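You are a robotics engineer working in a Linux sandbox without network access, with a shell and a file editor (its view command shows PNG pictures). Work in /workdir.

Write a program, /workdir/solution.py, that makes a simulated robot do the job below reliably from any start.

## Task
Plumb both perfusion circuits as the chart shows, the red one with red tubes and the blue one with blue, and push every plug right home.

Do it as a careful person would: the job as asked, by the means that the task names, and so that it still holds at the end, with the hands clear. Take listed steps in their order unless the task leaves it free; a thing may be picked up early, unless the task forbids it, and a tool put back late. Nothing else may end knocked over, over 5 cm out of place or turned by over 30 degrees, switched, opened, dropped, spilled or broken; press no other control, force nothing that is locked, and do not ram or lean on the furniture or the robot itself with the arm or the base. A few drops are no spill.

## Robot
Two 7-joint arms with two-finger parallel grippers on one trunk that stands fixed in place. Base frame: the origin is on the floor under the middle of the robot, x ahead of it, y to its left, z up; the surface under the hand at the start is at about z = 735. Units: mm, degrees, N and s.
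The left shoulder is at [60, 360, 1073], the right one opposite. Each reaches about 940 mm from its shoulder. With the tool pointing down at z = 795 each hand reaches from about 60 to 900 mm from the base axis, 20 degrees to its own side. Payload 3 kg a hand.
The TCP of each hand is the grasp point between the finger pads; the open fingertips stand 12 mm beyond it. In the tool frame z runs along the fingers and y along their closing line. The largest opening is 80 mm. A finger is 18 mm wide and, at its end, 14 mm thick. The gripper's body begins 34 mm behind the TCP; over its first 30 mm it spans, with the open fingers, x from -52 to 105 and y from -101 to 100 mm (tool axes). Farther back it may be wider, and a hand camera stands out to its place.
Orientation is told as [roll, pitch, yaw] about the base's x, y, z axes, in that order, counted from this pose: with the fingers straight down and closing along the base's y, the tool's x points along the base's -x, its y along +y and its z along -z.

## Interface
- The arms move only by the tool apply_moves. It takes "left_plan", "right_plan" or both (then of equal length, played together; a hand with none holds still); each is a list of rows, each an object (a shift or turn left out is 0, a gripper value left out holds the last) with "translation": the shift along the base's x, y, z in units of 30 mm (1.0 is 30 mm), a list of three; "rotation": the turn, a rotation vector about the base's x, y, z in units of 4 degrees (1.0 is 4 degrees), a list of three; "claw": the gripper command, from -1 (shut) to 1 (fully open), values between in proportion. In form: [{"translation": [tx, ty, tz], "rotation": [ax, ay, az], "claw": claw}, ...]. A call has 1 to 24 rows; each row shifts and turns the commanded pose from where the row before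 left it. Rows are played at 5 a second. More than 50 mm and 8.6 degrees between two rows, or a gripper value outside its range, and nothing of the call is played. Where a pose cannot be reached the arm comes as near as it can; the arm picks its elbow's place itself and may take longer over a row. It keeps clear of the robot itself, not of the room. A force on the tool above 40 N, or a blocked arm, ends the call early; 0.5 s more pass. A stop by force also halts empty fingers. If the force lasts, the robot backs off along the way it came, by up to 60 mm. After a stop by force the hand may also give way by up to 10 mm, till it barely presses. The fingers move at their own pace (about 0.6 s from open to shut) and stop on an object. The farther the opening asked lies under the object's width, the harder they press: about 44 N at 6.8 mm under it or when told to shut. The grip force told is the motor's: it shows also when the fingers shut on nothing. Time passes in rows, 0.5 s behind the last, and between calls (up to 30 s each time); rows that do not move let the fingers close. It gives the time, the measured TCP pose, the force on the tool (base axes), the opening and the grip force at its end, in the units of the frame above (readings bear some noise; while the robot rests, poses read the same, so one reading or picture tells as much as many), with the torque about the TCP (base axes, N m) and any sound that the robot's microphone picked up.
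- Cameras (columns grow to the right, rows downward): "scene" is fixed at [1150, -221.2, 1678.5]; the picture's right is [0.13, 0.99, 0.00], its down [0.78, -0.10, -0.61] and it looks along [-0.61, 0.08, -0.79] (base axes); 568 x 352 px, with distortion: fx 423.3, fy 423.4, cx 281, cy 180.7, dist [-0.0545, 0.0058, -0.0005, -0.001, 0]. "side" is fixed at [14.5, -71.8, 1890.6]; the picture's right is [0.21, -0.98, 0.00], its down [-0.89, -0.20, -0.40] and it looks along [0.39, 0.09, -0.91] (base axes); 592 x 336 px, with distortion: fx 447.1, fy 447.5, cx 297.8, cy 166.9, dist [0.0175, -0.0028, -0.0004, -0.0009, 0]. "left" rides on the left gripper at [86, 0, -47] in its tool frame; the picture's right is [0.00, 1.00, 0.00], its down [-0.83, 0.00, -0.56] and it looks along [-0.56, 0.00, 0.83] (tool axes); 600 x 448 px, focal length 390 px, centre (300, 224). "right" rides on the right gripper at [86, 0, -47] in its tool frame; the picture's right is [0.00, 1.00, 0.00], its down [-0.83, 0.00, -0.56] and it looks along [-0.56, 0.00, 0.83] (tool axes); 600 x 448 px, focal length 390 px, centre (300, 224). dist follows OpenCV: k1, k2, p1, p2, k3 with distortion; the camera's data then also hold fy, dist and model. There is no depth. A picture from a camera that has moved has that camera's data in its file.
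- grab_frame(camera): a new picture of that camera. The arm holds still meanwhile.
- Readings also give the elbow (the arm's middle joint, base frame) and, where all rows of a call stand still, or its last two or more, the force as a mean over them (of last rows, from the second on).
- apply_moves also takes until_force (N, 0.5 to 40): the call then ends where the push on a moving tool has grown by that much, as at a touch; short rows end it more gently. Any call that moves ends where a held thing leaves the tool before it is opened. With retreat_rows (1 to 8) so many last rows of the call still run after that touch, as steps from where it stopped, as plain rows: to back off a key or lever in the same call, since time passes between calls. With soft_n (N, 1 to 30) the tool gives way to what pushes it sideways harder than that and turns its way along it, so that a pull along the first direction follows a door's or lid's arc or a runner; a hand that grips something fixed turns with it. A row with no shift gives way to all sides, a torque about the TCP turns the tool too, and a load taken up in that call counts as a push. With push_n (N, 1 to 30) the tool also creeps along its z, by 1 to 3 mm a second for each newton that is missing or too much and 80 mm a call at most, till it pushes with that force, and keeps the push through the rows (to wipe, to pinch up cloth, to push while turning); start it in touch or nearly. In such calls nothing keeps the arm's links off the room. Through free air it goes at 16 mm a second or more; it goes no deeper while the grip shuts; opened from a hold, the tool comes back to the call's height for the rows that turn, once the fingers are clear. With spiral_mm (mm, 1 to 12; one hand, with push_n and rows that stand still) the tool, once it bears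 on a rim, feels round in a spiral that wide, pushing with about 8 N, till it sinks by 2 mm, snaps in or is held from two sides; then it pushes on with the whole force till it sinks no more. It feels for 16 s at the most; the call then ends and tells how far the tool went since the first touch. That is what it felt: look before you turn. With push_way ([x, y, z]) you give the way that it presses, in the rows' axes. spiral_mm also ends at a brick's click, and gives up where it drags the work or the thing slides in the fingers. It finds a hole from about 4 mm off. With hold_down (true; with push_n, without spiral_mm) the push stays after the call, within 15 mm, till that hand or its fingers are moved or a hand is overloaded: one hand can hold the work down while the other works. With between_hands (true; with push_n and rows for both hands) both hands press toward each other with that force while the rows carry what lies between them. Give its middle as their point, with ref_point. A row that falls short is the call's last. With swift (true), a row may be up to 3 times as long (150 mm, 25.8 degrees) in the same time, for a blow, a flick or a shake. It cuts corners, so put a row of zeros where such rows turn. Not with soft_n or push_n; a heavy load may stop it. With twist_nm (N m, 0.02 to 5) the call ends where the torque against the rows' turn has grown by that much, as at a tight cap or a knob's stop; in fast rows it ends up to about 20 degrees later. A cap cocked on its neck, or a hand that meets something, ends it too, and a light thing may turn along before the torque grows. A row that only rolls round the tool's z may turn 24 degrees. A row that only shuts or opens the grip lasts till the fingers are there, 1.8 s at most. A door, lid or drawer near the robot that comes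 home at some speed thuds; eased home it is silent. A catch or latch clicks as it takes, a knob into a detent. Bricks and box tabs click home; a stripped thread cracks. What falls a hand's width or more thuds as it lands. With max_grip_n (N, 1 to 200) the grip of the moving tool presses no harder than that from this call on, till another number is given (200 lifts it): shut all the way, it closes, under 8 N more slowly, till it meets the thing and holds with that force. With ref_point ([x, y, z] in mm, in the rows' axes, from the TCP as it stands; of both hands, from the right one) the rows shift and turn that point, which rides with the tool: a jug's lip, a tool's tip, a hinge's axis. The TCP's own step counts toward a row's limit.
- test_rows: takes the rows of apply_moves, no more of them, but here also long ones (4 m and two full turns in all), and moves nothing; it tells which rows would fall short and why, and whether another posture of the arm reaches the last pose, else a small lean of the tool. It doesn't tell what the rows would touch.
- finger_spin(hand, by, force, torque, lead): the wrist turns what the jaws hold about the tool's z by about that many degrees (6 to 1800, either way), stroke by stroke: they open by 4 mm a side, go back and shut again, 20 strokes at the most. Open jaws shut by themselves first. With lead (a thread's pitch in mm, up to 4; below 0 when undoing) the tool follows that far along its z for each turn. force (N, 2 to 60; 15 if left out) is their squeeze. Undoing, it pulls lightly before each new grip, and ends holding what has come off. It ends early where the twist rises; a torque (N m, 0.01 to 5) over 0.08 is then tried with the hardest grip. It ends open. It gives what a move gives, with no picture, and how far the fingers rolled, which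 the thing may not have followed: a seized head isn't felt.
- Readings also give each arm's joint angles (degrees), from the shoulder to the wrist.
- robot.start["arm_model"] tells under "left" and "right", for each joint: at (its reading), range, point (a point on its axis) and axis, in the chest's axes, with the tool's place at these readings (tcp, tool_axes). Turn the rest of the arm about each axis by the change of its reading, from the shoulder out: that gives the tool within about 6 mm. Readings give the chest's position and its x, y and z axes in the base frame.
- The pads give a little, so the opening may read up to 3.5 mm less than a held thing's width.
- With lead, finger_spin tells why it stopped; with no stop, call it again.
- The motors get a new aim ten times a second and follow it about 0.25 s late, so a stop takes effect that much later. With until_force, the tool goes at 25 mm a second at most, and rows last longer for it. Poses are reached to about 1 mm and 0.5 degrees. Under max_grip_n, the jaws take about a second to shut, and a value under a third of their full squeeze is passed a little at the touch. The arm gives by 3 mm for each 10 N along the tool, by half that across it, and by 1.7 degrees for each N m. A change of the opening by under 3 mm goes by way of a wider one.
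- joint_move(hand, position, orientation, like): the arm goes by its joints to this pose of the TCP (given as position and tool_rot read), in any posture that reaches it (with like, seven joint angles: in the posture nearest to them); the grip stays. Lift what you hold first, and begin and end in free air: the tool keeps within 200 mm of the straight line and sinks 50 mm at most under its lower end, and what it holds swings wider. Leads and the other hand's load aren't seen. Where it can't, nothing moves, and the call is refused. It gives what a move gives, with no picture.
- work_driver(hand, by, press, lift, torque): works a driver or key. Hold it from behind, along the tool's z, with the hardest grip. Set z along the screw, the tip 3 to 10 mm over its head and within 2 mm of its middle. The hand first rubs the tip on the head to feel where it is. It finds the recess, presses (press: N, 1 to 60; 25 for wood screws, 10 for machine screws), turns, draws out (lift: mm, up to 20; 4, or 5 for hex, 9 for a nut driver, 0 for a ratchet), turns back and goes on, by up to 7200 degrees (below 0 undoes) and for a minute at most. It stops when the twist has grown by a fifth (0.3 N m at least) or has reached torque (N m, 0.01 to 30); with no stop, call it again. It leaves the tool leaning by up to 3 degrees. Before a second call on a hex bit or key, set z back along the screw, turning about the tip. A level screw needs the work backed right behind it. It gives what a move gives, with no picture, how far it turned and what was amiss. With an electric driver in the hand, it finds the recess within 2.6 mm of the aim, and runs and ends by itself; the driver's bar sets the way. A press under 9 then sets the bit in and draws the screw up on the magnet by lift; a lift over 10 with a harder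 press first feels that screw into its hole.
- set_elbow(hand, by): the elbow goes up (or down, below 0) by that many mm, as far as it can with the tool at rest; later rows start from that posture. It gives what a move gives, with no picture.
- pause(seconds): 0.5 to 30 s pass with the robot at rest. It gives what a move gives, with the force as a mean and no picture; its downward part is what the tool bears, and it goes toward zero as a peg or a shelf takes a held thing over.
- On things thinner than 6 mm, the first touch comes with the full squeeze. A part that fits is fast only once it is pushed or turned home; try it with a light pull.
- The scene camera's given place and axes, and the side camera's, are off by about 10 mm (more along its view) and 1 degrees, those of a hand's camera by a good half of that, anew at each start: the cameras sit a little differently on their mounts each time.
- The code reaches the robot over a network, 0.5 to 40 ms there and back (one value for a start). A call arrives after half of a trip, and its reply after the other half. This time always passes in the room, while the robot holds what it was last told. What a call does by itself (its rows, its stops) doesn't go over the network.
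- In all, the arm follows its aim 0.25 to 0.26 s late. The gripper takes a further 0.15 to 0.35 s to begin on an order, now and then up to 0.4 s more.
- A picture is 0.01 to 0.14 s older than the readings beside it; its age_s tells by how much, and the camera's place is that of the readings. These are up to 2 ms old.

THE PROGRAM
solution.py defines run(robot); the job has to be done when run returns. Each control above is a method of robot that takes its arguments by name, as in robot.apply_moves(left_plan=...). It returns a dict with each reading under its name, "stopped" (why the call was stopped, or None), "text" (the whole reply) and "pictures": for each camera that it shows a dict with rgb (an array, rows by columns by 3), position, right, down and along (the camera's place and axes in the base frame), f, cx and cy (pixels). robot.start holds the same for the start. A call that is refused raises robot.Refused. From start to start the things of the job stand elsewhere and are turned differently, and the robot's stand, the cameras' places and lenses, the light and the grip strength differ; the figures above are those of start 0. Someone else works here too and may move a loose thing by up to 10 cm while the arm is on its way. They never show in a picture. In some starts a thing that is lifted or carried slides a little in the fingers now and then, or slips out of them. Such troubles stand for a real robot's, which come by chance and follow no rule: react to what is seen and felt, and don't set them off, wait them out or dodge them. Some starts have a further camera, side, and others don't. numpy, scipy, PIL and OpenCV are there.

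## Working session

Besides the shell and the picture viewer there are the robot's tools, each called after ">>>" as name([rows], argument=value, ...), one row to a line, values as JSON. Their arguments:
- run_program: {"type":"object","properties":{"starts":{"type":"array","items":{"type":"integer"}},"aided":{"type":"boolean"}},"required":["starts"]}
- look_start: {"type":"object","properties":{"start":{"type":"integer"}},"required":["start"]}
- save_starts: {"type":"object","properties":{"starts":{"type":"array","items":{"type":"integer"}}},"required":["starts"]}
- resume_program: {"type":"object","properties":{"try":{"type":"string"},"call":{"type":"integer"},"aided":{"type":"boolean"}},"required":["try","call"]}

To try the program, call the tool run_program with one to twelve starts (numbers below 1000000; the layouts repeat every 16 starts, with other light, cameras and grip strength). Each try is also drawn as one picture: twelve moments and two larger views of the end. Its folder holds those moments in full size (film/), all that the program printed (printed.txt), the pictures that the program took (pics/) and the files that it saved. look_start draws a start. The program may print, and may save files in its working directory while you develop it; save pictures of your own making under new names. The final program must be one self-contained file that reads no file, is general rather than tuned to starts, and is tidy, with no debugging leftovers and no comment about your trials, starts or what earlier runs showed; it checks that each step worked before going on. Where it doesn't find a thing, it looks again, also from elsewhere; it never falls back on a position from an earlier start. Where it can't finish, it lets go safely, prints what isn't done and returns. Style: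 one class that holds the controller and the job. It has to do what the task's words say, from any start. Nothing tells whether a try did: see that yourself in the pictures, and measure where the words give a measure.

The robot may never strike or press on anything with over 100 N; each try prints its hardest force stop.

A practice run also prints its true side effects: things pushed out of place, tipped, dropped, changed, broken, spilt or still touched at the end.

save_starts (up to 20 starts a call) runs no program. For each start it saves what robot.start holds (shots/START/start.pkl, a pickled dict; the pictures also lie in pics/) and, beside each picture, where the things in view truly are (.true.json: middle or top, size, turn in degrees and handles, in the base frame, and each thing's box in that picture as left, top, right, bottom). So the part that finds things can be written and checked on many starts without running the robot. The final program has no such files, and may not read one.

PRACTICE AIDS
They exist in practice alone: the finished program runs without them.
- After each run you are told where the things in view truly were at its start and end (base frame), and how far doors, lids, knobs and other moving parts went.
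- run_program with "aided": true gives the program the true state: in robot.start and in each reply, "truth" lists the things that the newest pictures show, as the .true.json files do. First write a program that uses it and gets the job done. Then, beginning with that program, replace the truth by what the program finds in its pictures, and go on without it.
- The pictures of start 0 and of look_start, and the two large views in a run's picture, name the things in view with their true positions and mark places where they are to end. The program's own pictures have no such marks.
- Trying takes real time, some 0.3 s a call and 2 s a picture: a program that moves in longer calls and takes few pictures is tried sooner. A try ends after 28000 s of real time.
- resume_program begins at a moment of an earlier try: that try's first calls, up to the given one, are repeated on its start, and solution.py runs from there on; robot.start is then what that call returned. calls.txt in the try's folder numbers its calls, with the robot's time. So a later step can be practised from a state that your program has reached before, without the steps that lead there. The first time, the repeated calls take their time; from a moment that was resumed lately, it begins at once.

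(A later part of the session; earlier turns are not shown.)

View /workdir/v/m.png

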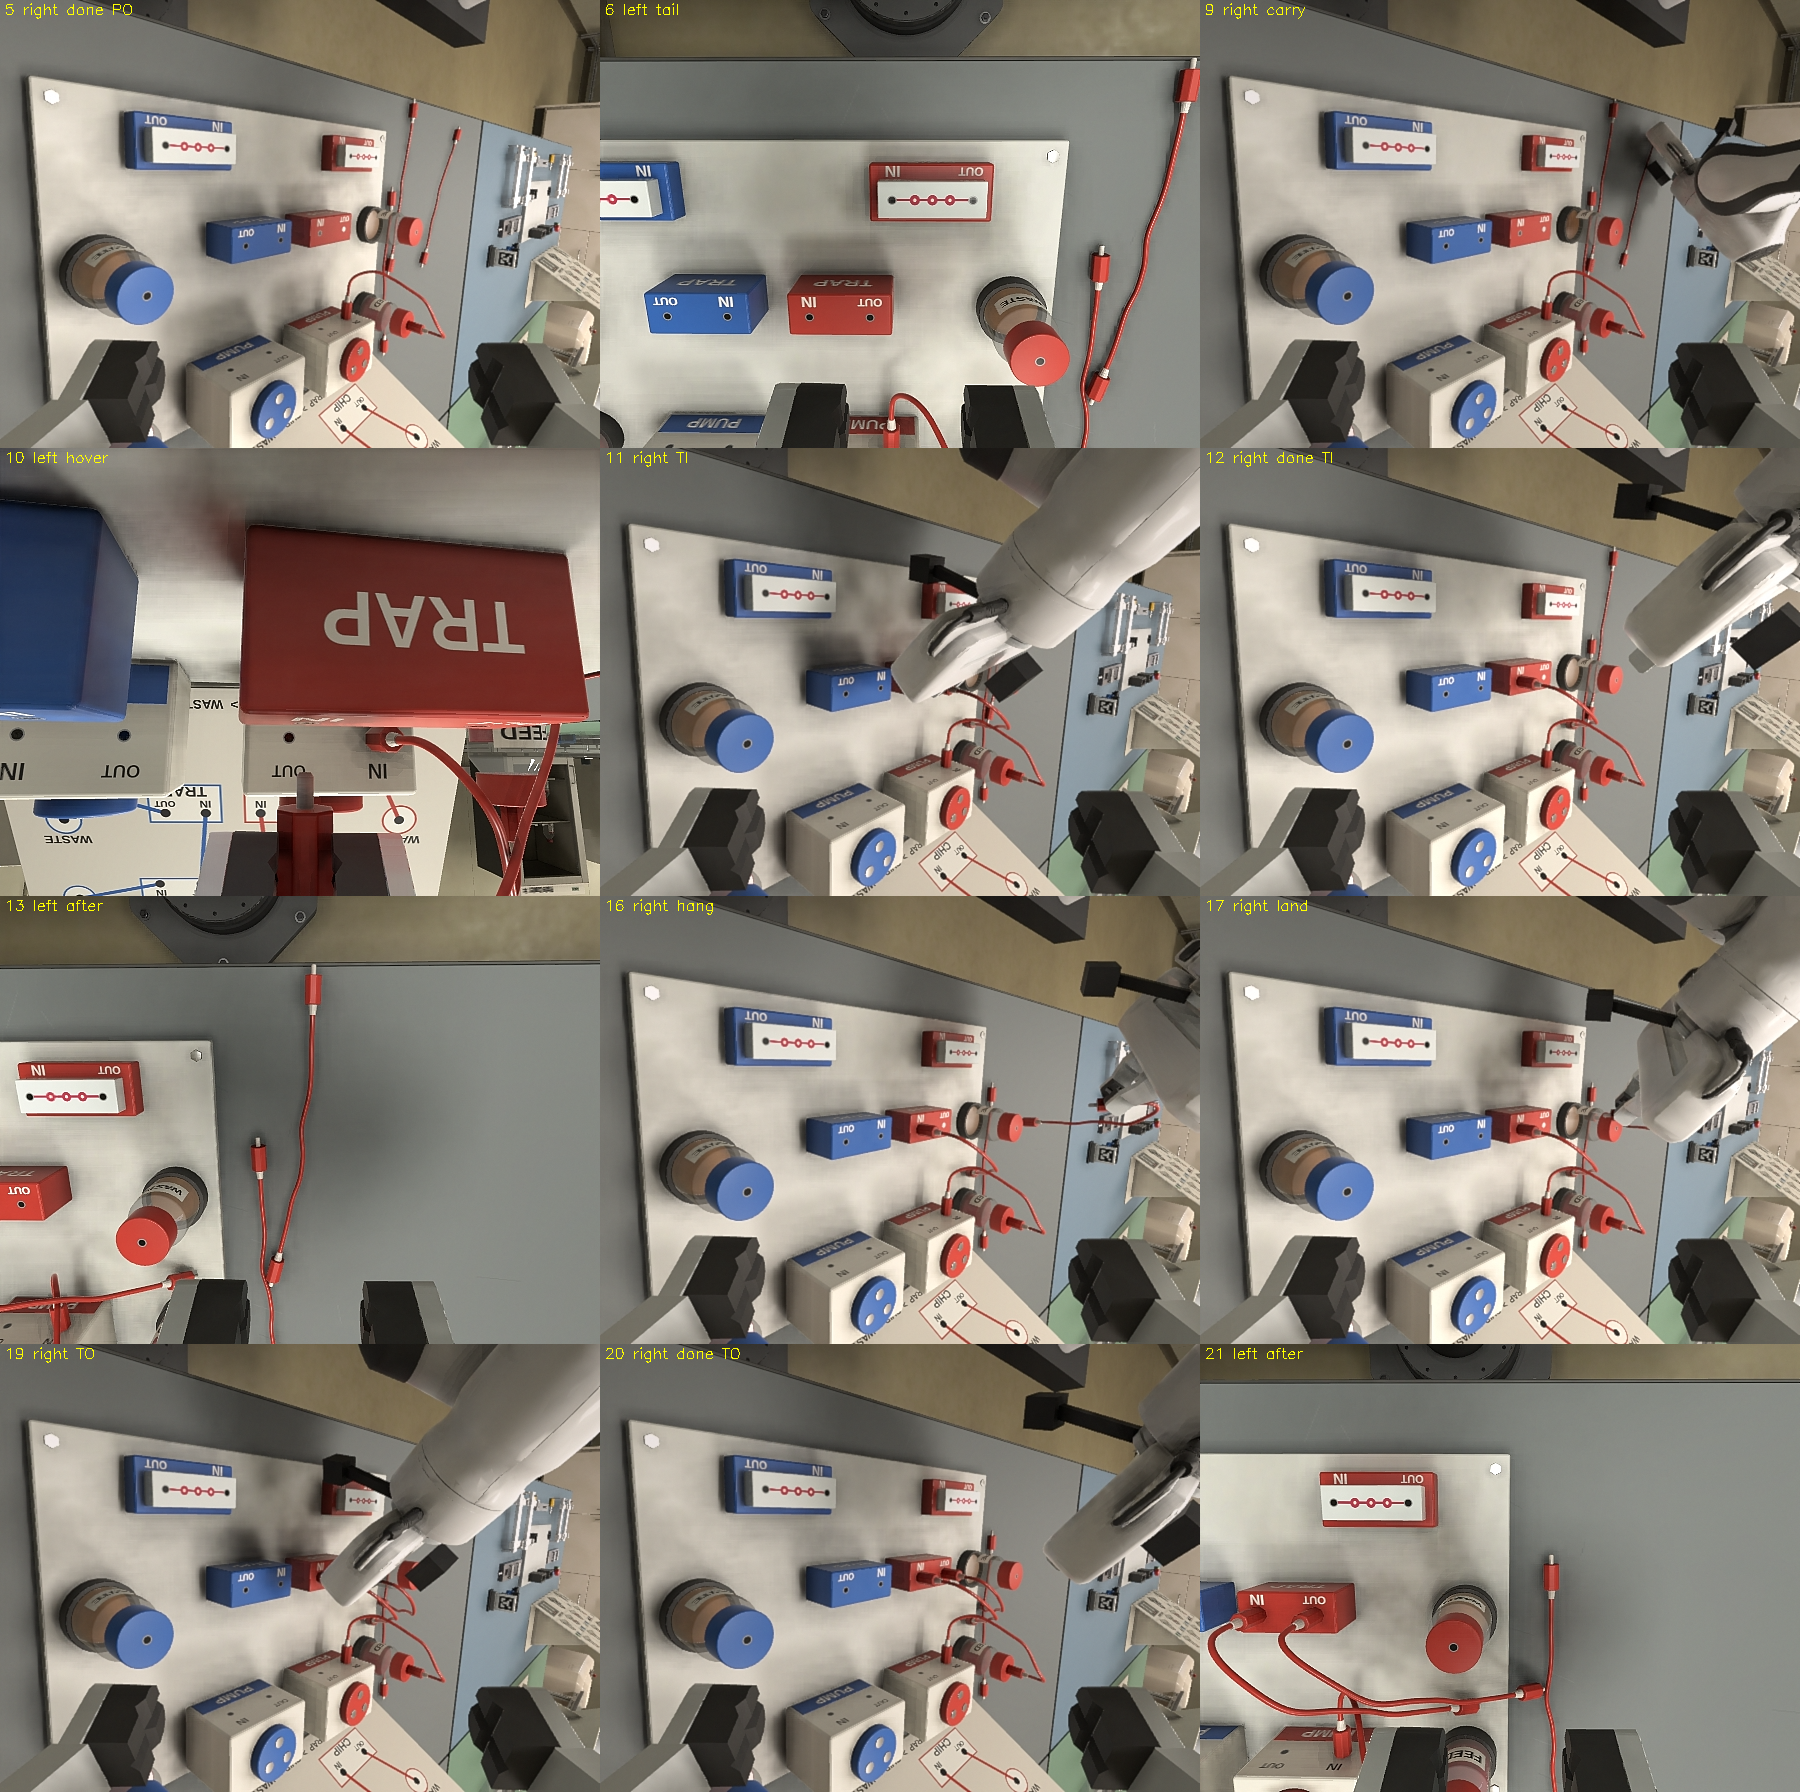

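```bash
cd /workdir; ls; ls dev runs shots shots/0 shots/0/pics; cat dev/base.py dev/proto.py dev/kin.py
```

```text
dev
pics
runs
shots
solution.py
start0
v
dev:
ba0.py
base.py
g.py
he0.npy
kin.py
mont.py
ortho0.py
proto.py
rig0.py
rigs.json

runs:
002_start0
003_start0
004_start0
005_start0
006_start0
007_start0
008_start0

shots:
0
1
10
11
12
13
14
15
2
3
4
5
6
7
8
9

shots/0:
pics
start.pkl

shots/0/pics:
000_left.json
000_left.png
000_left.true.json
000_right.json
000_right.png
000_right.true.json
000_scene.json
000_scene.png
000_scene.true.json
000_side.json
000_side.png
000_side.true.json
import time, pickle, os
import numpy as np, cv2
from scipy.spatial.transform import Rotation as Rot
R0=np.diag([-1.,1,-1])
def rpy2R(r): return Rot.from_euler('xyz',r,degrees=True).as_matrix()@R0
def R2rpy(R): return Rot.from_matrix(R@R0).as_euler('xyz',degrees=True)
class B:
    def __init__(s,robot):
        s.r=robot; s.last=robot.start; s.n=0; s.log=[]
    def pose(s,h): return np.array(s.last[h+'_position'],float), rpy2R(s.last[h+'_tool_rot'])
    def rows(s,h,p,R,claw=None,step=40,rstep=7.5):
        p0,Ra=s.pose(h)
        d=np.array(p)-p0; w=np.degrees(Rot.from_matrix(R@Ra.T).as_rotvec())
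        n=max(1,int(np.ceil(max(np.linalg.norm(d)/step,np.linalg.norm(w)/rstep))))
        row={'translation':list(d/n/30),'rotation':list(w/n/4)}
        if claw is not None: row['claw']=claw
        return [dict(row) for _ in range(n)]
    def call(s,name,**kw):
        t=time.time(); r=getattr(s.r,name)(**kw); dt=time.time()-t
        if 'left_position' in r: s.last=r
        print(name,'%.1fs'%dt,'t',r.get('time'),'stopped',r.get('stopped'),list(r.get('pictures',{}).keys()))
        return r
    def move(s,h,p,R,claw=None,step=40,rstep=7.5,**kw):
        rows=s.rows(h,p,R,claw,step,rstep)+[{}]*kw.pop('settle',2)
        for i in range(0,len(rows),24):
            r=s.call('apply_moves',**{h+'_plan':rows[i:i+24]},**kw)
            if r['stopped']: break
        print('  ',h,r[h+'_position'],r[h+'_tool_rot'],'F',r[h+'_force'],'w',r[h+'_grip_width'],r[h+'_joint angles'])
        return r
    def grab(s,c,tag=''):
        r=s.call('grab_frame',camera=c); p=r['pictures'][c]
        d=dict(p); d['cam']=c; d['tag']=tag; s.tr=d['truth']=r.get('truth')
        d['state']={k:v for k,v in s.last.items() if k not in('pictures',)}
        s.log.append(d); return p
    def save(s): pickle.dump(s.log,open('log.pkl','wb'))

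    def truth(s,name='red plug'):
        return [t for t in s.tr if t['name']==name]
def unit(v): v=np.array(v,float); return v/np.linalg.norm(v)
def toolR(d,n,alpha):
    """d plug direction, n unit normal on the camera's side (world); alpha angle of d from tool z toward tool x"""
    a=np.radians(alpha); d=unit(d); n=unit(n)
    z=np.cos(a)*d-np.sin(a)*n; x=np.sin(a)*d+np.cos(a)*n
    return np.stack([x,np.cross(z,x),z],1)
UP=np.array([0,0,1.])
from scipy.spatial.transform import Slerp
O=np.array([526.,-100.3,0])
PORT=dict(F=(109.5,185,823),PI=(83.6,89,785),PO=(83.6,41,785),TI=(-30.8,30,785.2),TO=(-30.8,74,785.2),CI=(-115.8,90,777.2),CO=(-115.8,146,777.2),W=(-20.7,185,823))
X=np.array([1.,0,0])
def azv(a): a=np.radians(a); return np.array([-np.cos(a),np.sin(a),0])
class P(B):
    def __init__(s,robot):
        B.__init__(s,robot); s.cmd={h:s.pose(h) for h in('left','right')}; s.tr=robot.start.get('truth')
    def path(s,poses,h='left',step=25,rstep=6,settle=1,claw=None,**kw):
        rows=[]
        for p,R in poses:
            d=p-s.cmd[h][0]; w=np.degrees(Rot.from_matrix(R@s.cmd[h][1].T).as_rotvec())
            n=max(1,int(np.ceil(max(np.linalg.norm(d)/step,np.linalg.norm(w)/rstep))))
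            rows+=[{'translation':list(d/30/n),'rotation':list(w/4/n)} for _ in range(n)]; s.cmd[h]=(np.array(p,float),R)
        rows+=[{} for _ in range(settle)]
        if claw is not None: rows[0]['claw']=claw
        for i in range(0,len(rows),24):
            r=s.last=s.r.apply_moves(**{h+'_plan':rows[i:i+24]},**kw)
            ex=[l for l in r['text'].split('\n') if not l.startswith(('left','right','chest','time'))]
            if ex: print('   ',ex)
            if r['stopped']: s.cmd[h]=s.pose(h); break
        print(h,r['time'],'err',np.round(s.pose(h)[0]-poses[-1][0],1),'F',r[h+'_force'],'w',r[h+'_grip_width'],np.round(r[h+'_joint angles']).astype(int),r['stopped'] or '')
        return r
    def claw(s,w,h='left',**kw):
        s.last=s.r.apply_moves(**{h+'_plan':[{'claw':w/40-1}]},**kw); print('claw',s.last[h+'_grip_width'],s.last[h+'_force'])
    def call(s,name,**kw): return getattr(s.r,name)(**kw)
    def plug(s,tube,end):
        t=s.tr[3*tube+1+end]; c=np.array(t['centre']); tilt=np.radians(t['tilt']); a=np.radians(t['yaw']+90)
        hor=np.array([np.cos(a),np.sin(a),0]); cs=np.array(s.tr[3*tube]['corners']); e=cs[np.argmin(np.linalg.norm((cs-c),axis=1))]
        if hor@(c-e)<0: hor=-hor
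        d=hor*np.sin(tilt)-UP*np.cos(tilt)
        return c+15*d,d
    def pick(s,tip,d,alpha,off,back=70):
        n=unit(UP-d*d[2]); R=toolR(d,n,alpha); tcp=tip-24*d+off*n
        a=UP if d[2]>-.2 else -R[:,2]
        s.path([(tcp+back*a+60*UP,R),(tcp+back*a,R)],claw=-.25); s.grab('left','pre')
        s.path([(tcp,R)],step=12); s.claw(0); s.grab('left','held')
        s.alpha=alpha; s.tip=R.T@(tip-tcp)
    def calib(s,tube,end):
        s.grab('left','hover'); t=s.tr[3*tube+1+end]; print(t); p,R=s.pose('left'); a=np.radians(s.alpha)
        s.tip=R.T@(np.array(t['centre'])-p)+15*np.array([np.sin(a),0,np.cos(a)]); s.tip[1]=0; print('tip',s.tip)
    def at(s,tip,d,n):
        R=toolR(d,n,s.alpha); return (O+np.array(tip)-R@s.tip,R)
    def insert(s,k,n,tube,end):
        d=X if k[0]=='P' else -UP; o=np.array(PORT[k])
        s.path([s.at(o-12*d,d,n)]); s.calib(tube,end); s.grab('right',k)
        s.path([s.at(o-2*d,d,n)])
        r=s.r.apply_moves(left_plan=[{}]*3,push_n=14,push_way=list(d),spiral_mm=4); s.last=r
        print([l for l in r['text'].split('\n') if not l.startswith(('left','right','chest'))],r['stopped'],r['left_force'])
        s.cmd['left']=p,R=s.pose('left'); print('depth',np.round(p+R@s.tip-O-o,1))
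        s.claw(26); s.path([(p-25*R[:,2],R),(p-60*R[:,2]+90*UP,R)]); s.grab('right','done '+k); print(s.tr[3*tube:3*tube+3])
dn=lambda az,t:(azv(az)*np.sin(np.radians(t))-UP*np.cos(np.radians(t)),azv(az)*np.cos(np.radians(t))+UP*np.sin(np.radians(t)))
import sys; sys.path.insert(0,'/workdir/dev')
from base import *
class Arm:
    def __init__(s,m,chest):
        s.at=np.radians(m['at']); s.lo,s.hi=np.radians(m['range']).T
        s.pt=np.array(m['point'])+chest; s.ax=np.array([unit(a) for a in m['axis']])
        s.tcp=np.array(m['tcp'])+chest; s.R=np.array(m['tool_axes']).T
        s.K=np.array([np.cross(np.eye(3),a) for a in s.ax]); s.K2=s.K@s.K
    def fk(s,q):
        n=len(q); R=np.tile(np.eye(3),(n,1,1)); t=np.zeros((n,3)); P=[];A=[]
        d=q-s.at
        for j in range(7):
            p=R@s.pt[j]+t; P.append(p); A.append(R@s.ax[j])
            R=R@(np.eye(3)+np.sin(d[:,j])[:,None,None]*s.K[j]+(1-np.cos(d[:,j]))[:,None,None]*s.K2[j])
            t=p-R@s.pt[j]
        return R@s.tcp+t,R@s.R,np.stack(P,1),np.stack(A,1)
    def ik(s,p,R,q,it=60,soft=35):
        q=q.copy(); soft=np.radians(soft)
        for i in range(it):
            t,Q,P,A=s.fk(q)
            e=np.concatenate([(p-t)/300,Rot.from_matrix(R@Q.transpose(0,2,1)).as_rotvec()],1)
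            J=np.concatenate([np.cross(A,t[:,None]-P)/300,A],2).transpose(0,2,1)
            g=(np.maximum(0,s.lo+soft-q)**2-np.maximum(0,q-s.hi+soft)**2)/soft*(1.0 if i<it-6 else 0)
            dq=g+(J.transpose(0,2,1)@np.linalg.solve(J@J.transpose(0,2,1)+1e-3*np.eye(6),(e-(J@g[...,None])[...,0])[...,None]))[...,0]
            q=np.clip(q+dq*np.minimum(1,0.35/np.abs(dq).max(1,keepdims=True).clip(1e-9)),s.lo,s.hi)
        ok=np.linalg.norm(e,axis=1)<0.005
        return q,np.where(ok,np.degrees(np.minimum(q-s.lo,s.hi-q).min(1)),-1)
st=pickle.load(open('/workdir/shots/0/start.pkl','rb'))
ARM={h:Arm(st['arm_model'][h],np.array(st['chest position'])) for h in('left','right')}
if __name__=='__main__':
    log=pickle.load(open('runs/004_start0/log.pkl','rb'))
    for d in log[::3]:
        t=d['state']; p,R,P,A=ARM['left'].fk(np.radians([t['left_joint angles']])); print(np.round(p[0]-t['left_position'],1),np.round(R2rpy(R[0])-t['left_tool_rot'],1))
    rng=np.random.default_rng(0)
    ports=dict(F=(109,185,823),TI=(-31,30,785),TO=(-31,74,785),CI=(-116,90,777),CO=(-116,146,777),W=(-21,185,823))
    azs=np.arange(-180,180,30)
    for h,sg in(('left',1),('right',-1)):
      for rig in[(480,-165),(500,50),(640,-60)]:
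        for alpha in(45,30):
          print(h,rig,'alpha',alpha,'az (0 front, 90 outer)',azs)
          for k in('TI','CI','CO','F'):
            u,v,z=ports[k]; Rs=[];ps=[]
            for az in np.radians(azs):
                n=np.array([-np.cos(az),sg*np.sin(az),0]); Rs.append(toolR(-UP,n,alpha)); ps.append(np.array([rig[0]+u,rig[1]+sg*v,z+16])+9*n)
            a=ARM[h]; S=16
            q0=np.tile(a.at,(len(ps)*S,1))+rng.normal(size=(len(ps)*S,7))*[.7,.4,.7,.2,.8,.3,1.6]
            q,m=a.ik(np.repeat(ps,S,0),np.repeat(Rs,S,0),q0.clip(a.lo,a.hi))
            P=a.fk(q)[2]; m=np.where((P[:,3,2]>1000)&(P[:,3,1]>rig[1]-660+90),m,-1)
            print('  ',k,np.round(m.reshape(-1,S).max(1)).astype(int))
```

```bash
cd /workdir; cat dev/ba0.py dev/rig0.py dev/mont.py; cat dev/rigs.json; cat solution.py | sed -n '/^def run/,$p'
```

```text
import sys; sys.path.insert(0,'dev')
from base import *
from scipy.optimize import least_squares
log=pickle.load(open('runs/002_start0/log.pkl','rb'))
st=pickle.load(open('shots/0/start.pkl','rb'))
d0=dict(st['pictures']['left']); d0['state']=st
log.append(d0)
for s in range(16):
    t=pickle.load(open(f'shots/{s}/start.pkl','rb'))
    for h in ['left','right']:
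        p=t['pictures'][h]; R=rpy2R(t[h+'_tool_rot']); 
        print(s,h,p['f'],p['cx'],p['cy'],np.round(R.T@(p['position']-t[h+'_position']),1),np.round(R.T@p['along'],4),p.get('dist'),end=' | ')
    print()
obs={0:dict(rCI=(298,209),bCO=(54,209),bCI=(111,209),bTO=(126,298),bTI=(172,298),rTI=(233,298),rTO=(279,298),rW=(404,321),bPO=(163,412),rPO=(246,412),rPI=(292,412)),
1:dict(rCI=(253,257),rCO=(348,257),rTI=(158,391),rTO=(229,392)),
2:dict(rCI=(246,322),rCO=(352,323),rTI=(161,423),rTO=(230,424)),
3:dict(rCI=(225,118),rCO=(383,118),rTI=(125,283),rTO=(214,284),rW=(457,369),rPO=(193,385),rPI=(261,385)),
4:dict(rCI=(226,159),rCO=(338,159),rTI=(107,329),rTO=(193,329),rW=(443,388)),
5:dict(rCI=(192,177),rCO=(275,197),rTI=(105,283),rTO=(154,303),bTO=(10,244),bTI=(47,260),rW=(276,427)),
6:dict(rCI=(294,211),rCO=(385,189),rTI=(214,402),rW=(505,352))}
def refine(img,uv,r):
    g=img.astype(np.float32).max(2)
    u,v=uv
    for it in range(5):
        yy,xx=np.mgrid[int(v)-r-2:int(v)+r+3,int(u)-r-2:int(u)+r+3]
        ok=(xx>=0)&(yy>=0)&(xx<600)&(yy<448)
        a=g[yy.clip(0,447),xx.clip(0,599)]
        m=((xx-u)**2+(yy-v)**2<=r*r)&ok
        lo=a[m].min(); hi=np.percentile(a[m],85)
        w=np.clip((lo+0.6*(hi-lo))-a,0,0.3*(hi-lo))*m
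        u,v=(w*xx).sum()/w.sum(),(w*yy).sum()/w.sum()
    return u,v
O=[]
for i,o in obs.items():
    for k,uv in o.items(): O.append((i,k,refine(log[i]['rgb'],uv,[4,6,6,9,7,5,6][i])))
names=sorted({k for _,k,_ in O if sum(1 for o in O if o[1]==k)>1})
O=[o for o in O if o[1] in names]
def cam(d,x):
    C=np.stack([d['right'],d['down'],d['along']],1)
    return d['position']+C@x[:3], C@Rot.from_rotvec(x[3:6]).as_matrix()
def res(x):
    r=[]
    for i,k,uv in O:
        p,C=cam(log[i],x); q=C.T@(x[6+3*names.index(k):][:3]-p)
        r+=list(390*q[:2]/q[2]+[300,224]-np.array(uv))
    return np.array(r)
x0=np.r_[np.zeros(6),np.tile([480,0,760.],len(names))]
s=least_squares(res,x0)
print(s.x[:3],np.degrees(s.x[3:6]),np.sqrt(np.mean(s.fun**2)))
J=s.jac; cov=np.linalg.inv(J.T@J)*np.mean(s.fun**2); sd=np.sqrt(np.diag(cov)); print(sd[:3],np.degrees(sd[3:6]))
for j,n in enumerate(names): print(n,np.round(s.x[6+3*j:][:3],2),np.round(sd[6+3*j:][:3],2))
print(np.round(s.fun,1))
np.save('dev/he0.npy',s.x[:6])
print('---')
for d in log:
    t=d['state']; R=rpy2R(t['left_tool_rot']); C=np.stack([d['right'],d['down'],d['along']],1)
    print(np.round(R.T@(d['position']-t['left_position']),2),np.round(Rot.from_matrix(R.T@C).as_euler('xyz',degrees=True),2),d['age_s'])
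def res2(x):
    r=[]
    for i,k,uv in O:
        p,C=cam(log[i],x); q=C.T@(x[6+3*names.index(k):][:3]-p)
        n=q[:2]/q[2]
        r+=list((390+x[-1])*n*(1+x[-2]*n@n)+[300,224]-np.array(uv))
    return np.array(r)
s=least_squares(res2,np.r_[s.x,0,0])
print(s.x[:3],np.degrees(s.x[3:6]),s.x[-2:],np.sqrt(np.mean(s.fun**2)))
for j,n in enumerate(names): print(n,np.round(s.x[6+3*j:][:3],2))
# other landmarks
x=np.load('dev/he0.npy')
def ray(i,uv):
    p,C=cam(log[i],x); d=C@np.array([(uv[0]-300)/390,(uv[1]-224)/390,1]); return p,d/np.linalg.norm(d)
def tri(l):
    A=np.zeros((3,3));b=np.zeros(3)
    for i,uv in l:
        p,d=ray(i,uv); M=np.eye(3)-np.outer(d,d); A+=M;b+=M@p
    return np.round(np.linalg.solve(A,b),1)
def onz(i,uv,z):
    p,d=ray(i,uv); return np.round(p+d*(z-p[2])/d[2],1)
def onx(i,uv,z):
    p,d=ray(i,uv); return np.round(p+d*(z-p[0])/d[0],1)
print('plate corner',tri([(0,(423,171)),(1,(463,183)),(2,(490,226)),(4,(466,95)),(5,(443,148)),(6,(445,105))]))
print('screw',tri([(0,(411,181)),(1,(444,201)),(2,(464,245)),(4,(446,114)),(5,(414,164)),(6,(434,124))]))
print('feed',onz(7,(140,180),823))
print('plate far corner',onz(7,(220,184),741))
print('chip top corners',[onz(4,u,777) for u in [(208,134),(357,135),(208,185),(357,186)]])
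print('chip holder',tri([(3,(176,33)),(4,(203,120)),(1,(229,213)),(2,(216,262))]),tri([(3,(433,34)),(4,(367,120)),(1,(374,213)),(2,(383,263))]))
print('trap top corners',[onz(4,u,785) for u in [(77,291),(225,291),(77,356),(224,356)]])
print('pump top front',[onx(3,u,609.6) for u in [(152,428),(295,428),(172,338),(295,338)]])
print('pump top back',onz(7,(62,219),816),onz(7,(26,145),816))
print('cap',[onz(4,u,823) for u in [(395,388),(490,388)]])
print('table edge',onz(0,(300,115),735),onz(0,(550,115),735))
print('chart', onz(7,(216,208),740), onz(7,(255,335),737))
print('plug', [onz(4,u,741.5) for u in [(520.5,236.5),(520.5,250),(520.5,287),(520.5,301)]])
import sys,json; sys.path.insert(0,'dev')
from base import *
from scipy.optimize import minimize
from scipy.ndimage import map_coordinates
def proj(p,P):
    C=np.stack([p['right'],p['down'],p['along']],1); q=(P-p['position'])@C
    n=q[...,:2]/q[...,2:]
    if 'dist' in p:
        k=p['dist']; r2=(n**2).sum(-1,keepdims=True); n=n*(1+k[0]*r2+k[1]*r2**2)
    return n*p['f']+[p['cx'],p['cy']]
pts=[];lab=[]
for s,l in((1,0),(-1,1)):
    for (u,v,z,r) in[(109,185,88,12),(-21,185,88,12),(122,65,86,15)]:
        for a in range(6): pts.append((u+r*np.cos(a*1.047),s*(v+r*np.sin(a*1.047)),z)); lab.append(l)
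    for u in(-42,-22):
        for v in(22,42,62,82): pts.append((u,s*v,50)); lab.append(l)
    for v in(80,100,120,140,156): pts.append((-134,s*v,21)); lab.append(l)
pts=np.array(pts,float);lab=np.array(lab)
out={}
for st in range(16):
    d=pickle.load(open(f'shots/{st}/start.pkl','rb')); maps=[]
    for c in('scene','side'):
        p=d['pictures'][c]; im=p['rgb'].astype('f')+8; r,g,b=im.transpose(2,0,1)
        red=np.clip((r-np.maximum(g,b))/r*3-.6,0,1); blue=np.clip((b-r)/b*3-1,0,1)
        maps.append((p,[cv2.GaussianBlur(m,(0,0),1.5) for m in(red,blue)]))
    def score(X):
        X=np.atleast_2d(X); c,s=np.cos(np.radians(X[:,2:])),np.sin(np.radians(X[:,2:]))
        P=np.stack([X[:,:1]+c*pts[:,0]-s*pts[:,1],X[:,1:2]+s*pts[:,0]+c*pts[:,1],735+pts[:,2]+0*c],-1); t=0
        for p,m in maps:
            uv=proj(p,P)
            for l in(0,1): t=t+map_coordinates(m[l],[uv[:,lab==l,1],uv[:,lab==l,0]],order=1).mean(1)
        return t
    G=np.stack(np.meshgrid(np.arange(400,700,10),np.arange(-250,200,10),np.arange(-30,31,5)),-1).reshape(-1,3).astype(float)
    x=G[np.argmax(score(G))]
    r=minimize(lambda x:-score(x)[0],x,method='Nelder-Mead')
    T=json.load(open(f'shots/{st}/pics/000_scene.true.json'))['things']
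    c,s=np.cos(np.radians(r.x[2])),np.sin(np.radians(r.x[2]))
    pl=[np.array(t['centre'][:2])-r.x[:2] for t in T if 'plug' in t['name']]
    print(st,np.round(r.x,1),round(-r.fun,2),[(int(c*a+s*b),int(-s*a+c*b)) for a,b in pl]); out[st]=list(r.x)
json.dump(out,open('dev/rigs.json','w'))
import sys,pickle,numpy as np,cv2
# mont.py run idx... : montage of logged pictures
log=pickle.load(open(sys.argv[1]+'/log.pkl','rb'))
idx=[int(a) for a in sys.argv[2:]] or range(len(log))
idx=list(idx)[:12]
n=len(idx); c=min(3,n); r=(n+c-1)//c
m=np.zeros((448*r,600*c,3),np.uint8)
for j,i in enumerate(idx):
    im=log[i]['rgb'].copy(); cv2.putText(im,f"{i} {log[i]['cam']} {log[i]['tag']}",(4,14),0,0.5,(255,255,0),1)
    m[(j//c)*448:(j//c)*448+im.shape[0],(j%c)*600:(j%c)*600+im.shape[1]]=im
cv2.imwrite('/workdir/v/m.png',m[...,::-1]); print(len(log))
{"0": [507.713107342214, -105.85521328639288, 0.00011595740033748578], "1": [624.6635565868371, -55.5047759591279, 0.00014151323540221623], "2": [503.52571480189755, -58.675365955728665, 0.00016045539977485105], "3": [529.4309386608365, 48.6378504769999, 0.00018693575387350667], "4": [560.7939848584954, -42.98017849413241, -8.825589417916688e-05], "5": [505.63168106481066, -57.509136383002854, 0.0003785119336535476], "6": [500.99667484600053, -143.9909376602538, 0.00011034146757680881], "7": [535.5523576012632, -73.98938204183287, -0.00016012124404555915], "8": [571.9131834557975, -47.395041041733535, 0.00014146724838261574], "9": [626.7977148376722, -92.46128865807734, 0.00014528861324555154], "10": [578.9064359533023, -6.608341003271793, 0.000755909419299112], "11": [477.5363784221844, -164.29292453521583, 5.104007631967183e-05], "12": [628.7334783866021, -38.60642246038108, 0.0002529160451870397], "13": [578.3715905255808, -68.88672533657171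, 0.0001490891287976906], "14": [518.4089493055051, -35.62522877693507, 0.00046850864572126516], "15": [526.6052006390606, -145.77452993406658, 0.0003676522770137577]}def run(robot):
    b=P(robot); b.grab('right')
    b.path([(np.array([600,260,1000.]),rpy2R([0,0,-120]))],step=40,rstep=8)
    tip,d=b.plug(3,1); b.pick(tip,d,50,10)
    p,R=b.cmd['left']
    b.path([(p+[-40,0,130],R),(p+[-60,0,230],R),b.at((0,41,970),X,UP),b.at((-10,41,830),X,UP),b.at((55,41,800),X,UP)])
    b.insert('PO',UP,3,1)
    b.path([(O+[-100,100,1000],rpy2R([0,0,-90])),(O+[-100,100,980],rpy2R([0,20,0]))],step=40,rstep=8); b.grab('left','tail')
    tip,d=b.plug(3,0); print(tip-O,d); b.pick(tip,d,45,6)
    b.path([b.at((-165,41,810),*dn(0,55)),b.at((-100,35,830),*dn(0,25))]); b.grab('right','carry')
    b.path([b.at((-31,30,820),*dn(-10,0))])
    b.insert('TI',azv(-10),3,0)
    b.path([(np.array([420,200,1000.]),rpy2R([0,20,0]))],step=40,rstep=8); b.grab('left','after')
    tip,d=b.plug(1,0); b.pick(tip,d,45,10)
    p,R=b.cmd['left']
    b.path([(p+[40,0,130],R),(p+[60,0,250],R)])
    t=azv(70); Q=Rot.from_rotvec(np.radians(25)*np.cross(UP,t)).as_matrix()
    b.path([b.at((-70,120,930),Q@-UP,Q@azv(-25))]); b.grab('right','hang'); print(b.tr[3:6])
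    b.path([b.at((-50,100,850),Q@-UP,Q@azv(-25))]); b.grab('right','land'); print(b.tr[3:6])
    b.path([b.at((-31,74,815),-UP,azv(-20))])
    b.insert('TO',azv(-20),1,0)
    b.path([(np.array([470,120,1000.]),rpy2R([0,25,0]))],step=40,rstep=8); b.grab('left','after')
    b.grab('scene');b.grab('side')
    b.save()
```

View /workdir/start0/pics/000_scene.png

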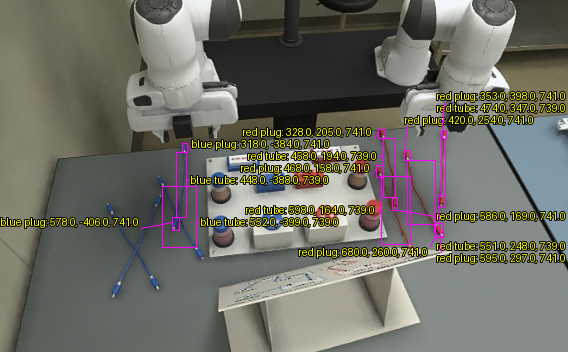

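View /workdir/start0/pics/000_left.png

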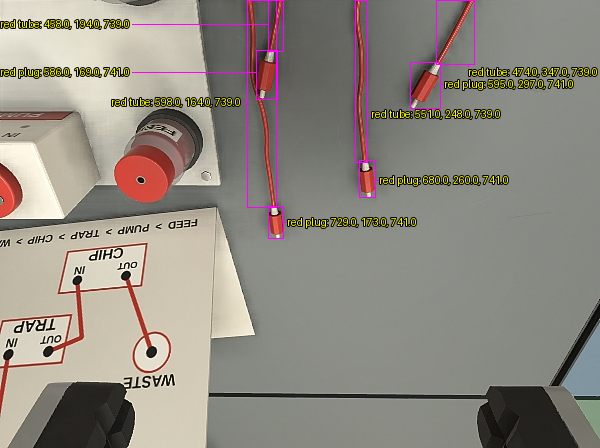

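```bash
cd /workdir; ls runs/008_start0 runs/008_start0/pics | head -40; head -c 1500 runs/008_start0/calls.txt; python3 -c "
import pickle,numpy as np
st=pickle.load(open('shots/0/start.pkl','rb'))
for h in('left','right'):
    for k,v in st['arm_model'][h].items(): print(h,k,v)
log=pickle.load(open('runs/008_start0/log.pkl','rb'))
print([(i,d['cam'],d['tag']) for i,d in enumerate(log)])
log=pickle.load(open('runs/007_start0/log.pkl','rb'))
print([(i,d['cam'],d['tag']) for i,d in enumerate(log)])
for s in range(16):
    t=pickle.load(open(f'shots/{s}/start.pkl','rb')); print(s,t['left_position'],t['left_tool_rot'],t['right_position'],t['right_tool_rot'],t['chest position'],list(t['pictures']))
"
```

```text
runs/008_start0:
calls.txt
film
film.png
log.pkl
pics
printed.txt
solution.py

runs/008_start0/pics:
049_side.json
049_side.png
050_right.json
050_right.png
054_left.json
054_left.png
058_left.json
058_left.png
063_left.json
063_left.png
064_right.json
064_right.png
071_right.json
071_right.png
075_left.json
075_left.png
078_left.json
078_left.png
081_left.json
081_left.png
083_right.json
083_right.png
087_left.json
087_left.png
088_right.json
088_right.png
094_right.json
094_right.png
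096_left.json
096_left.png
1 2.2 s apply_moves
2 5.3 s apply_moves
3 9.7 s apply_moves
4 9.7 s grab_frame
5 11.7 s apply_moves
6 12.8 s apply_moves
7 12.8 s grab_frame
8 18.2 s apply_moves
9 20.5 s apply_moves
10 20.5 s grab_frame
11 21.5 s apply_moves
12 21.5 s grab_frame
13 21.5 s grab_frame
14 22.5 s apply_moves
15 26.0 s apply_moves
16 27.1 s apply_moves
17 29.3 s apply_moves
18 29.3 s grab_frame
19 34.7 s apply_moves
20 35.6 s apply_moves
21 35.6 s grab_frame
22 35.7 s grab_frame
23 37.6 s apply_moves
24 37.6 s grab_frame
25 39.6 s apply_moves
26 40.7 s apply_moves
27 40.8 s grab_frame
28 43.7 s apply_moves
29 43.7 s grab_frame
30 47.1 s apply_moves
31 48.2 s apply_moves
32 48.2 s grab_frame
33 48.3 s grab_frame
34 49.2 s apply_moves
35 52.3 s apply_moves
36 53.2 s apply_moves
37 55.4 s apply_moves
38 55.4 s grab_frame
39 55.4 s grab_frame
40 55.5 s grab_frame
41 55.5 s grab_frame
42 57.7 s apply_moves
43 62.2 s apply_moves
44 62.3 s grab_frame
45 63.2 s apply_moves
46 64.4 s apply_moves
47 64.4 s grab_frame
48 69.7 s apply_moves
49 72.7 s apply_moves
50 73.6 s apply_moves
51 73.6 s grab_frame
52 73.7 s grab_frame
53 75.2 s apply_moves
54 87.8 s apply_moves
55 88.7 s apply_moves
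56 90.8 s apply_moves
57 90.9 s grab_frame
58 96.2 s apply_moves
59 97.1 s apply_moves
60 97.2 s grab_frame
61 101.9 s apply_moves
62 102.0 s grab_frame
63 103.9 s apply_moves
64 105.0 s apply_moves
65 105.1 s grab_frame
66 106.0 s apply_moves
67 106.0 s grab_frame
68 110.7 s apply_moves
69 111.7 s apply_moves
70 111.7 s gleft at [11.44, 3.18, 5.26, 120.91, -0.35, 55.93, 16.89]
left range [[-164.0, 164.0], [-99.0, 99.0], [-164.0, 164.0], [6.0, 174.0], [-164.0, 164.0], [-33.0, 179.0], [-209.0, 119.0]]
left point [[60.0, 360.0, 0.0], [60.0, 360.0, 0.0], [77.2, 356.5, 315.5], [156.1, 332.8, 311.0], [504.8, 227.5, 164.2], [504.8, 227.5, 164.2], [589.0, 201.9, 57.2]]
left axis [[0.0, 0.0, -1.0], [0.1984, 0.9801, 0.0], [-0.0543, 0.011, -0.9985], [0.2872, 0.9579, -0.0051], [-0.7927, 0.2406, 0.5602], [0.2905, 0.9569, 0.0], [-0.0001, 0.0, 1.0]]
left slides [False, False, False, False, False, False, False]
left tcp [589.0, 201.9, -42.8]
left tool_axes [[-1.0, 0.0, -0.0001], [0.0, 1.0, 0.0], [0.0001, 0.0, -1.0]]
right at [0.96, -5.67, 3.26, 128.2, 0.38, 57.47, 4.0]
right range [[-164.0, 164.0], [-99.0, 99.0], [-164.0, 164.0], [6.0, 174.0], [-164.0, 164.0], [-33.0, 179.0], [-209.0, 119.0]]
right point [[60.0, -360.0, 0.0], [60.0, -360.0, 0.0], [28.8, -360.5, 314.5], [110.6, -354.5, 322.6], [477.8, -328.2, 185.6], [477.8, -328.2, 185.6], [565.6, -322.1, 78.6]]
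right axis [[0.0, 0.0, 1.0], [-0.0167, 0.9999, 0.0], [-0.0989, -0.0017, 0.9951], [-0.0733, 0.9973, -0.0056], [0.841, 0.0588, -0.5378], [-0.0697, 0.9976, 0.0], [0.0, 0.0, -1.0]]
right slides [False, False, False, False, False, False, False]
right tcp [565.6, -322.1, -21.4]
right tool_axes [[-1.0, 0.0001, 0.0], [0.0001, 1.0, 0.0], [0.0, 0.0, -1.0]]
[(0, 'right', ''), (1, 'left', 'pre'), (2, 'left', 'held'), (3, 'left', 'hover'), (4, 'right', 'PO'), (5, 'right', 'done PO'), (6, 'left', 'tail'), (7, 'left', 'pre'), (8, 'left', 'held'), (9, 'right', 'carry'), (10, 'left', 'hover'), (11, 'right', 'TI'), (12, 'right', 'done TI'), (13, 'left', 'after'), (14, 'left', 'pre'), (15, 'left', 'held'), (16, 'right', 'hang'), (17, 'right', 'land'), (18, 'left', 'hover'), (19, 'right', 'TO'), (20, 'right', 'done TO'), (21, 'left', 'after'), (22, 'scene', ''), (23, 'side', '')]
[(0, 'left', 'pre'), (1, 'left', 'held'), (2, 'right', 'carry'), (3, 'left', 'hover'), (4, 'right', 'PI'), (5, 'right', 'done PI'), (6, 'left', 'tail'), (7, 'right', 'tail'), (8, 'left', 'pre'), (9, 'left', 'held'), (10, 'right', 'carry'), (11, 'left', 'hover'), (12, 'right', 'F'), (13, 'right', 'done F'), (14, 'scene', ''), (15, 'side', '')]
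0 [589.1, 202.1, 1030.3] [0.0, 0.0, 0.0] [565.5, -322.0, 1051.7] [0.0, 0.0, 0.0] [-0.1, 0.2, 1073.1] ['scene', 'right', 'left', 'side']
1 [564.3, 265.6, 1080.9] [0.0, 0.0, 0.0] [516.3, -201.2, 1037.5] [0.0, 0.0, 0.0] [0.2, -0.1, 1073.2] ['scene', 'right', 'left', 'side']
2 [632.4, 277.5, 1011.8] [0.0, 0.0, 0.0] [639.4, -199.6, 1119.5] [0.0, 0.0, 0.0] [-0.1, 0.1, 1073.0] ['scene', 'right', 'left', 'side']
3 [574.4, 310.9, 1097.8] [0.0, 0.0, 0.0] [574.9, -140.6, 1021.1] [0.0, 0.0, 0.0] [-0.2, -0.2, 1073.0] ['scene', 'right', 'left', 'side']
4 [603.6, 205.9, 1094.0] [0.0, 0.0, 0.0] [531.9, -247.9, 1045.8] [0.0, 0.0, 0.0] [0.1, 0.0, 1073.0] ['scene', 'right', 'left', 'side']
5 [611.6, 188.6, 1023.9] [0.0, 0.0, 0.0] [538.5, -273.7, 1085.7] [0.0, 0.0, 0.0] [0.1, 0.1, 1072.9] ['scene', 'right', 'left', 'side']
6 [685.7, 103.9, 1087.0] [0.0, 0.0, 0.0] [499.5, -371.1, 1035.8] [0.0, 0.0, 0.0] [0.1, -0.1, 1072.8] ['scene', 'right', 'left', 'side']
7 [482.6, 209.9, 1103.9] [0.0, 0.0, 0.0] [639.9, -231.3, 1115.9] [0.0, 0.0, 0.0] [-0.1, 0.1, 1073.0] ['scene', 'right', 'left', 'side']
8 [607.5, 313.1, 1103.6] [0.0, 0.0, 0.0] [542.8, -292.2, 1032.2] [0.0, 0.0, 0.0] [-0.2, -0.0, 1073.0] ['scene', 'right', 'left', 'side']
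9 [525.3, 164.9, 1102.3] [0.0, 0.0, 0.0] [617.3, -288.3, 1057.4] [0.0, 0.0, 0.0] [0.0, 0.0, 1073.0] ['scene', 'right', 'left', 'side']
10 [520.0, 277.4, 1089.1] [0.0, 0.0, 0.0] [522.3, -120.6, 1049.0] [0.0, 0.0, 0.0] [-0.0, 0.1, 1073.0] ['scene', 'right', 'left', 'side']
11 [657.9, 167.9, 1020.1] [0.0, 0.0, 0.0] [486.1, -314.4, 1115.2] [0.0, 0.0, 0.0] [0.1, -0.1, 1073.2] ['scene', 'right', 'left', 'side']
12 [537.6, 176.8, 1026.5] [0.0, 0.0, 0.0] [552.6, -185.1, 1044.8] [0.0, 0.0, 0.0] [0.2, -0.2, 1072.8] ['scene', 'right', 'left', 'side']
13 [488.6, 178.7, 1051.9] [0.0, 0.0, 0.0] [587.1, -265.8, 1043.8] [0.0, 0.0, 0.0] [0.0, -0.1, 1072.9] ['scene', 'right', 'left', 'side']
14 [510.1, 158.3, 1055.1] [0.0, 0.0, 0.0] [488.7, -231.6, 1060.3] [0.0, 0.0, 0.0] [-0.1, 0.0, 1073.0] ['scene', 'right', 'left', 'side']
15 [408.2, 43.6, 1079.4] [0.0, 0.0, 0.0] [496.3, -369.3, 1040.9] [0.0, 0.0, 0.0] [-0.0, 0.0, 1073.1] ['scene', 'right', 'left', 'side']
```

```bash
cd /workdir; python3 dev/mont.py runs/008_start0 1 2 3 6 7 8 10 13 21
```

```text
24
```

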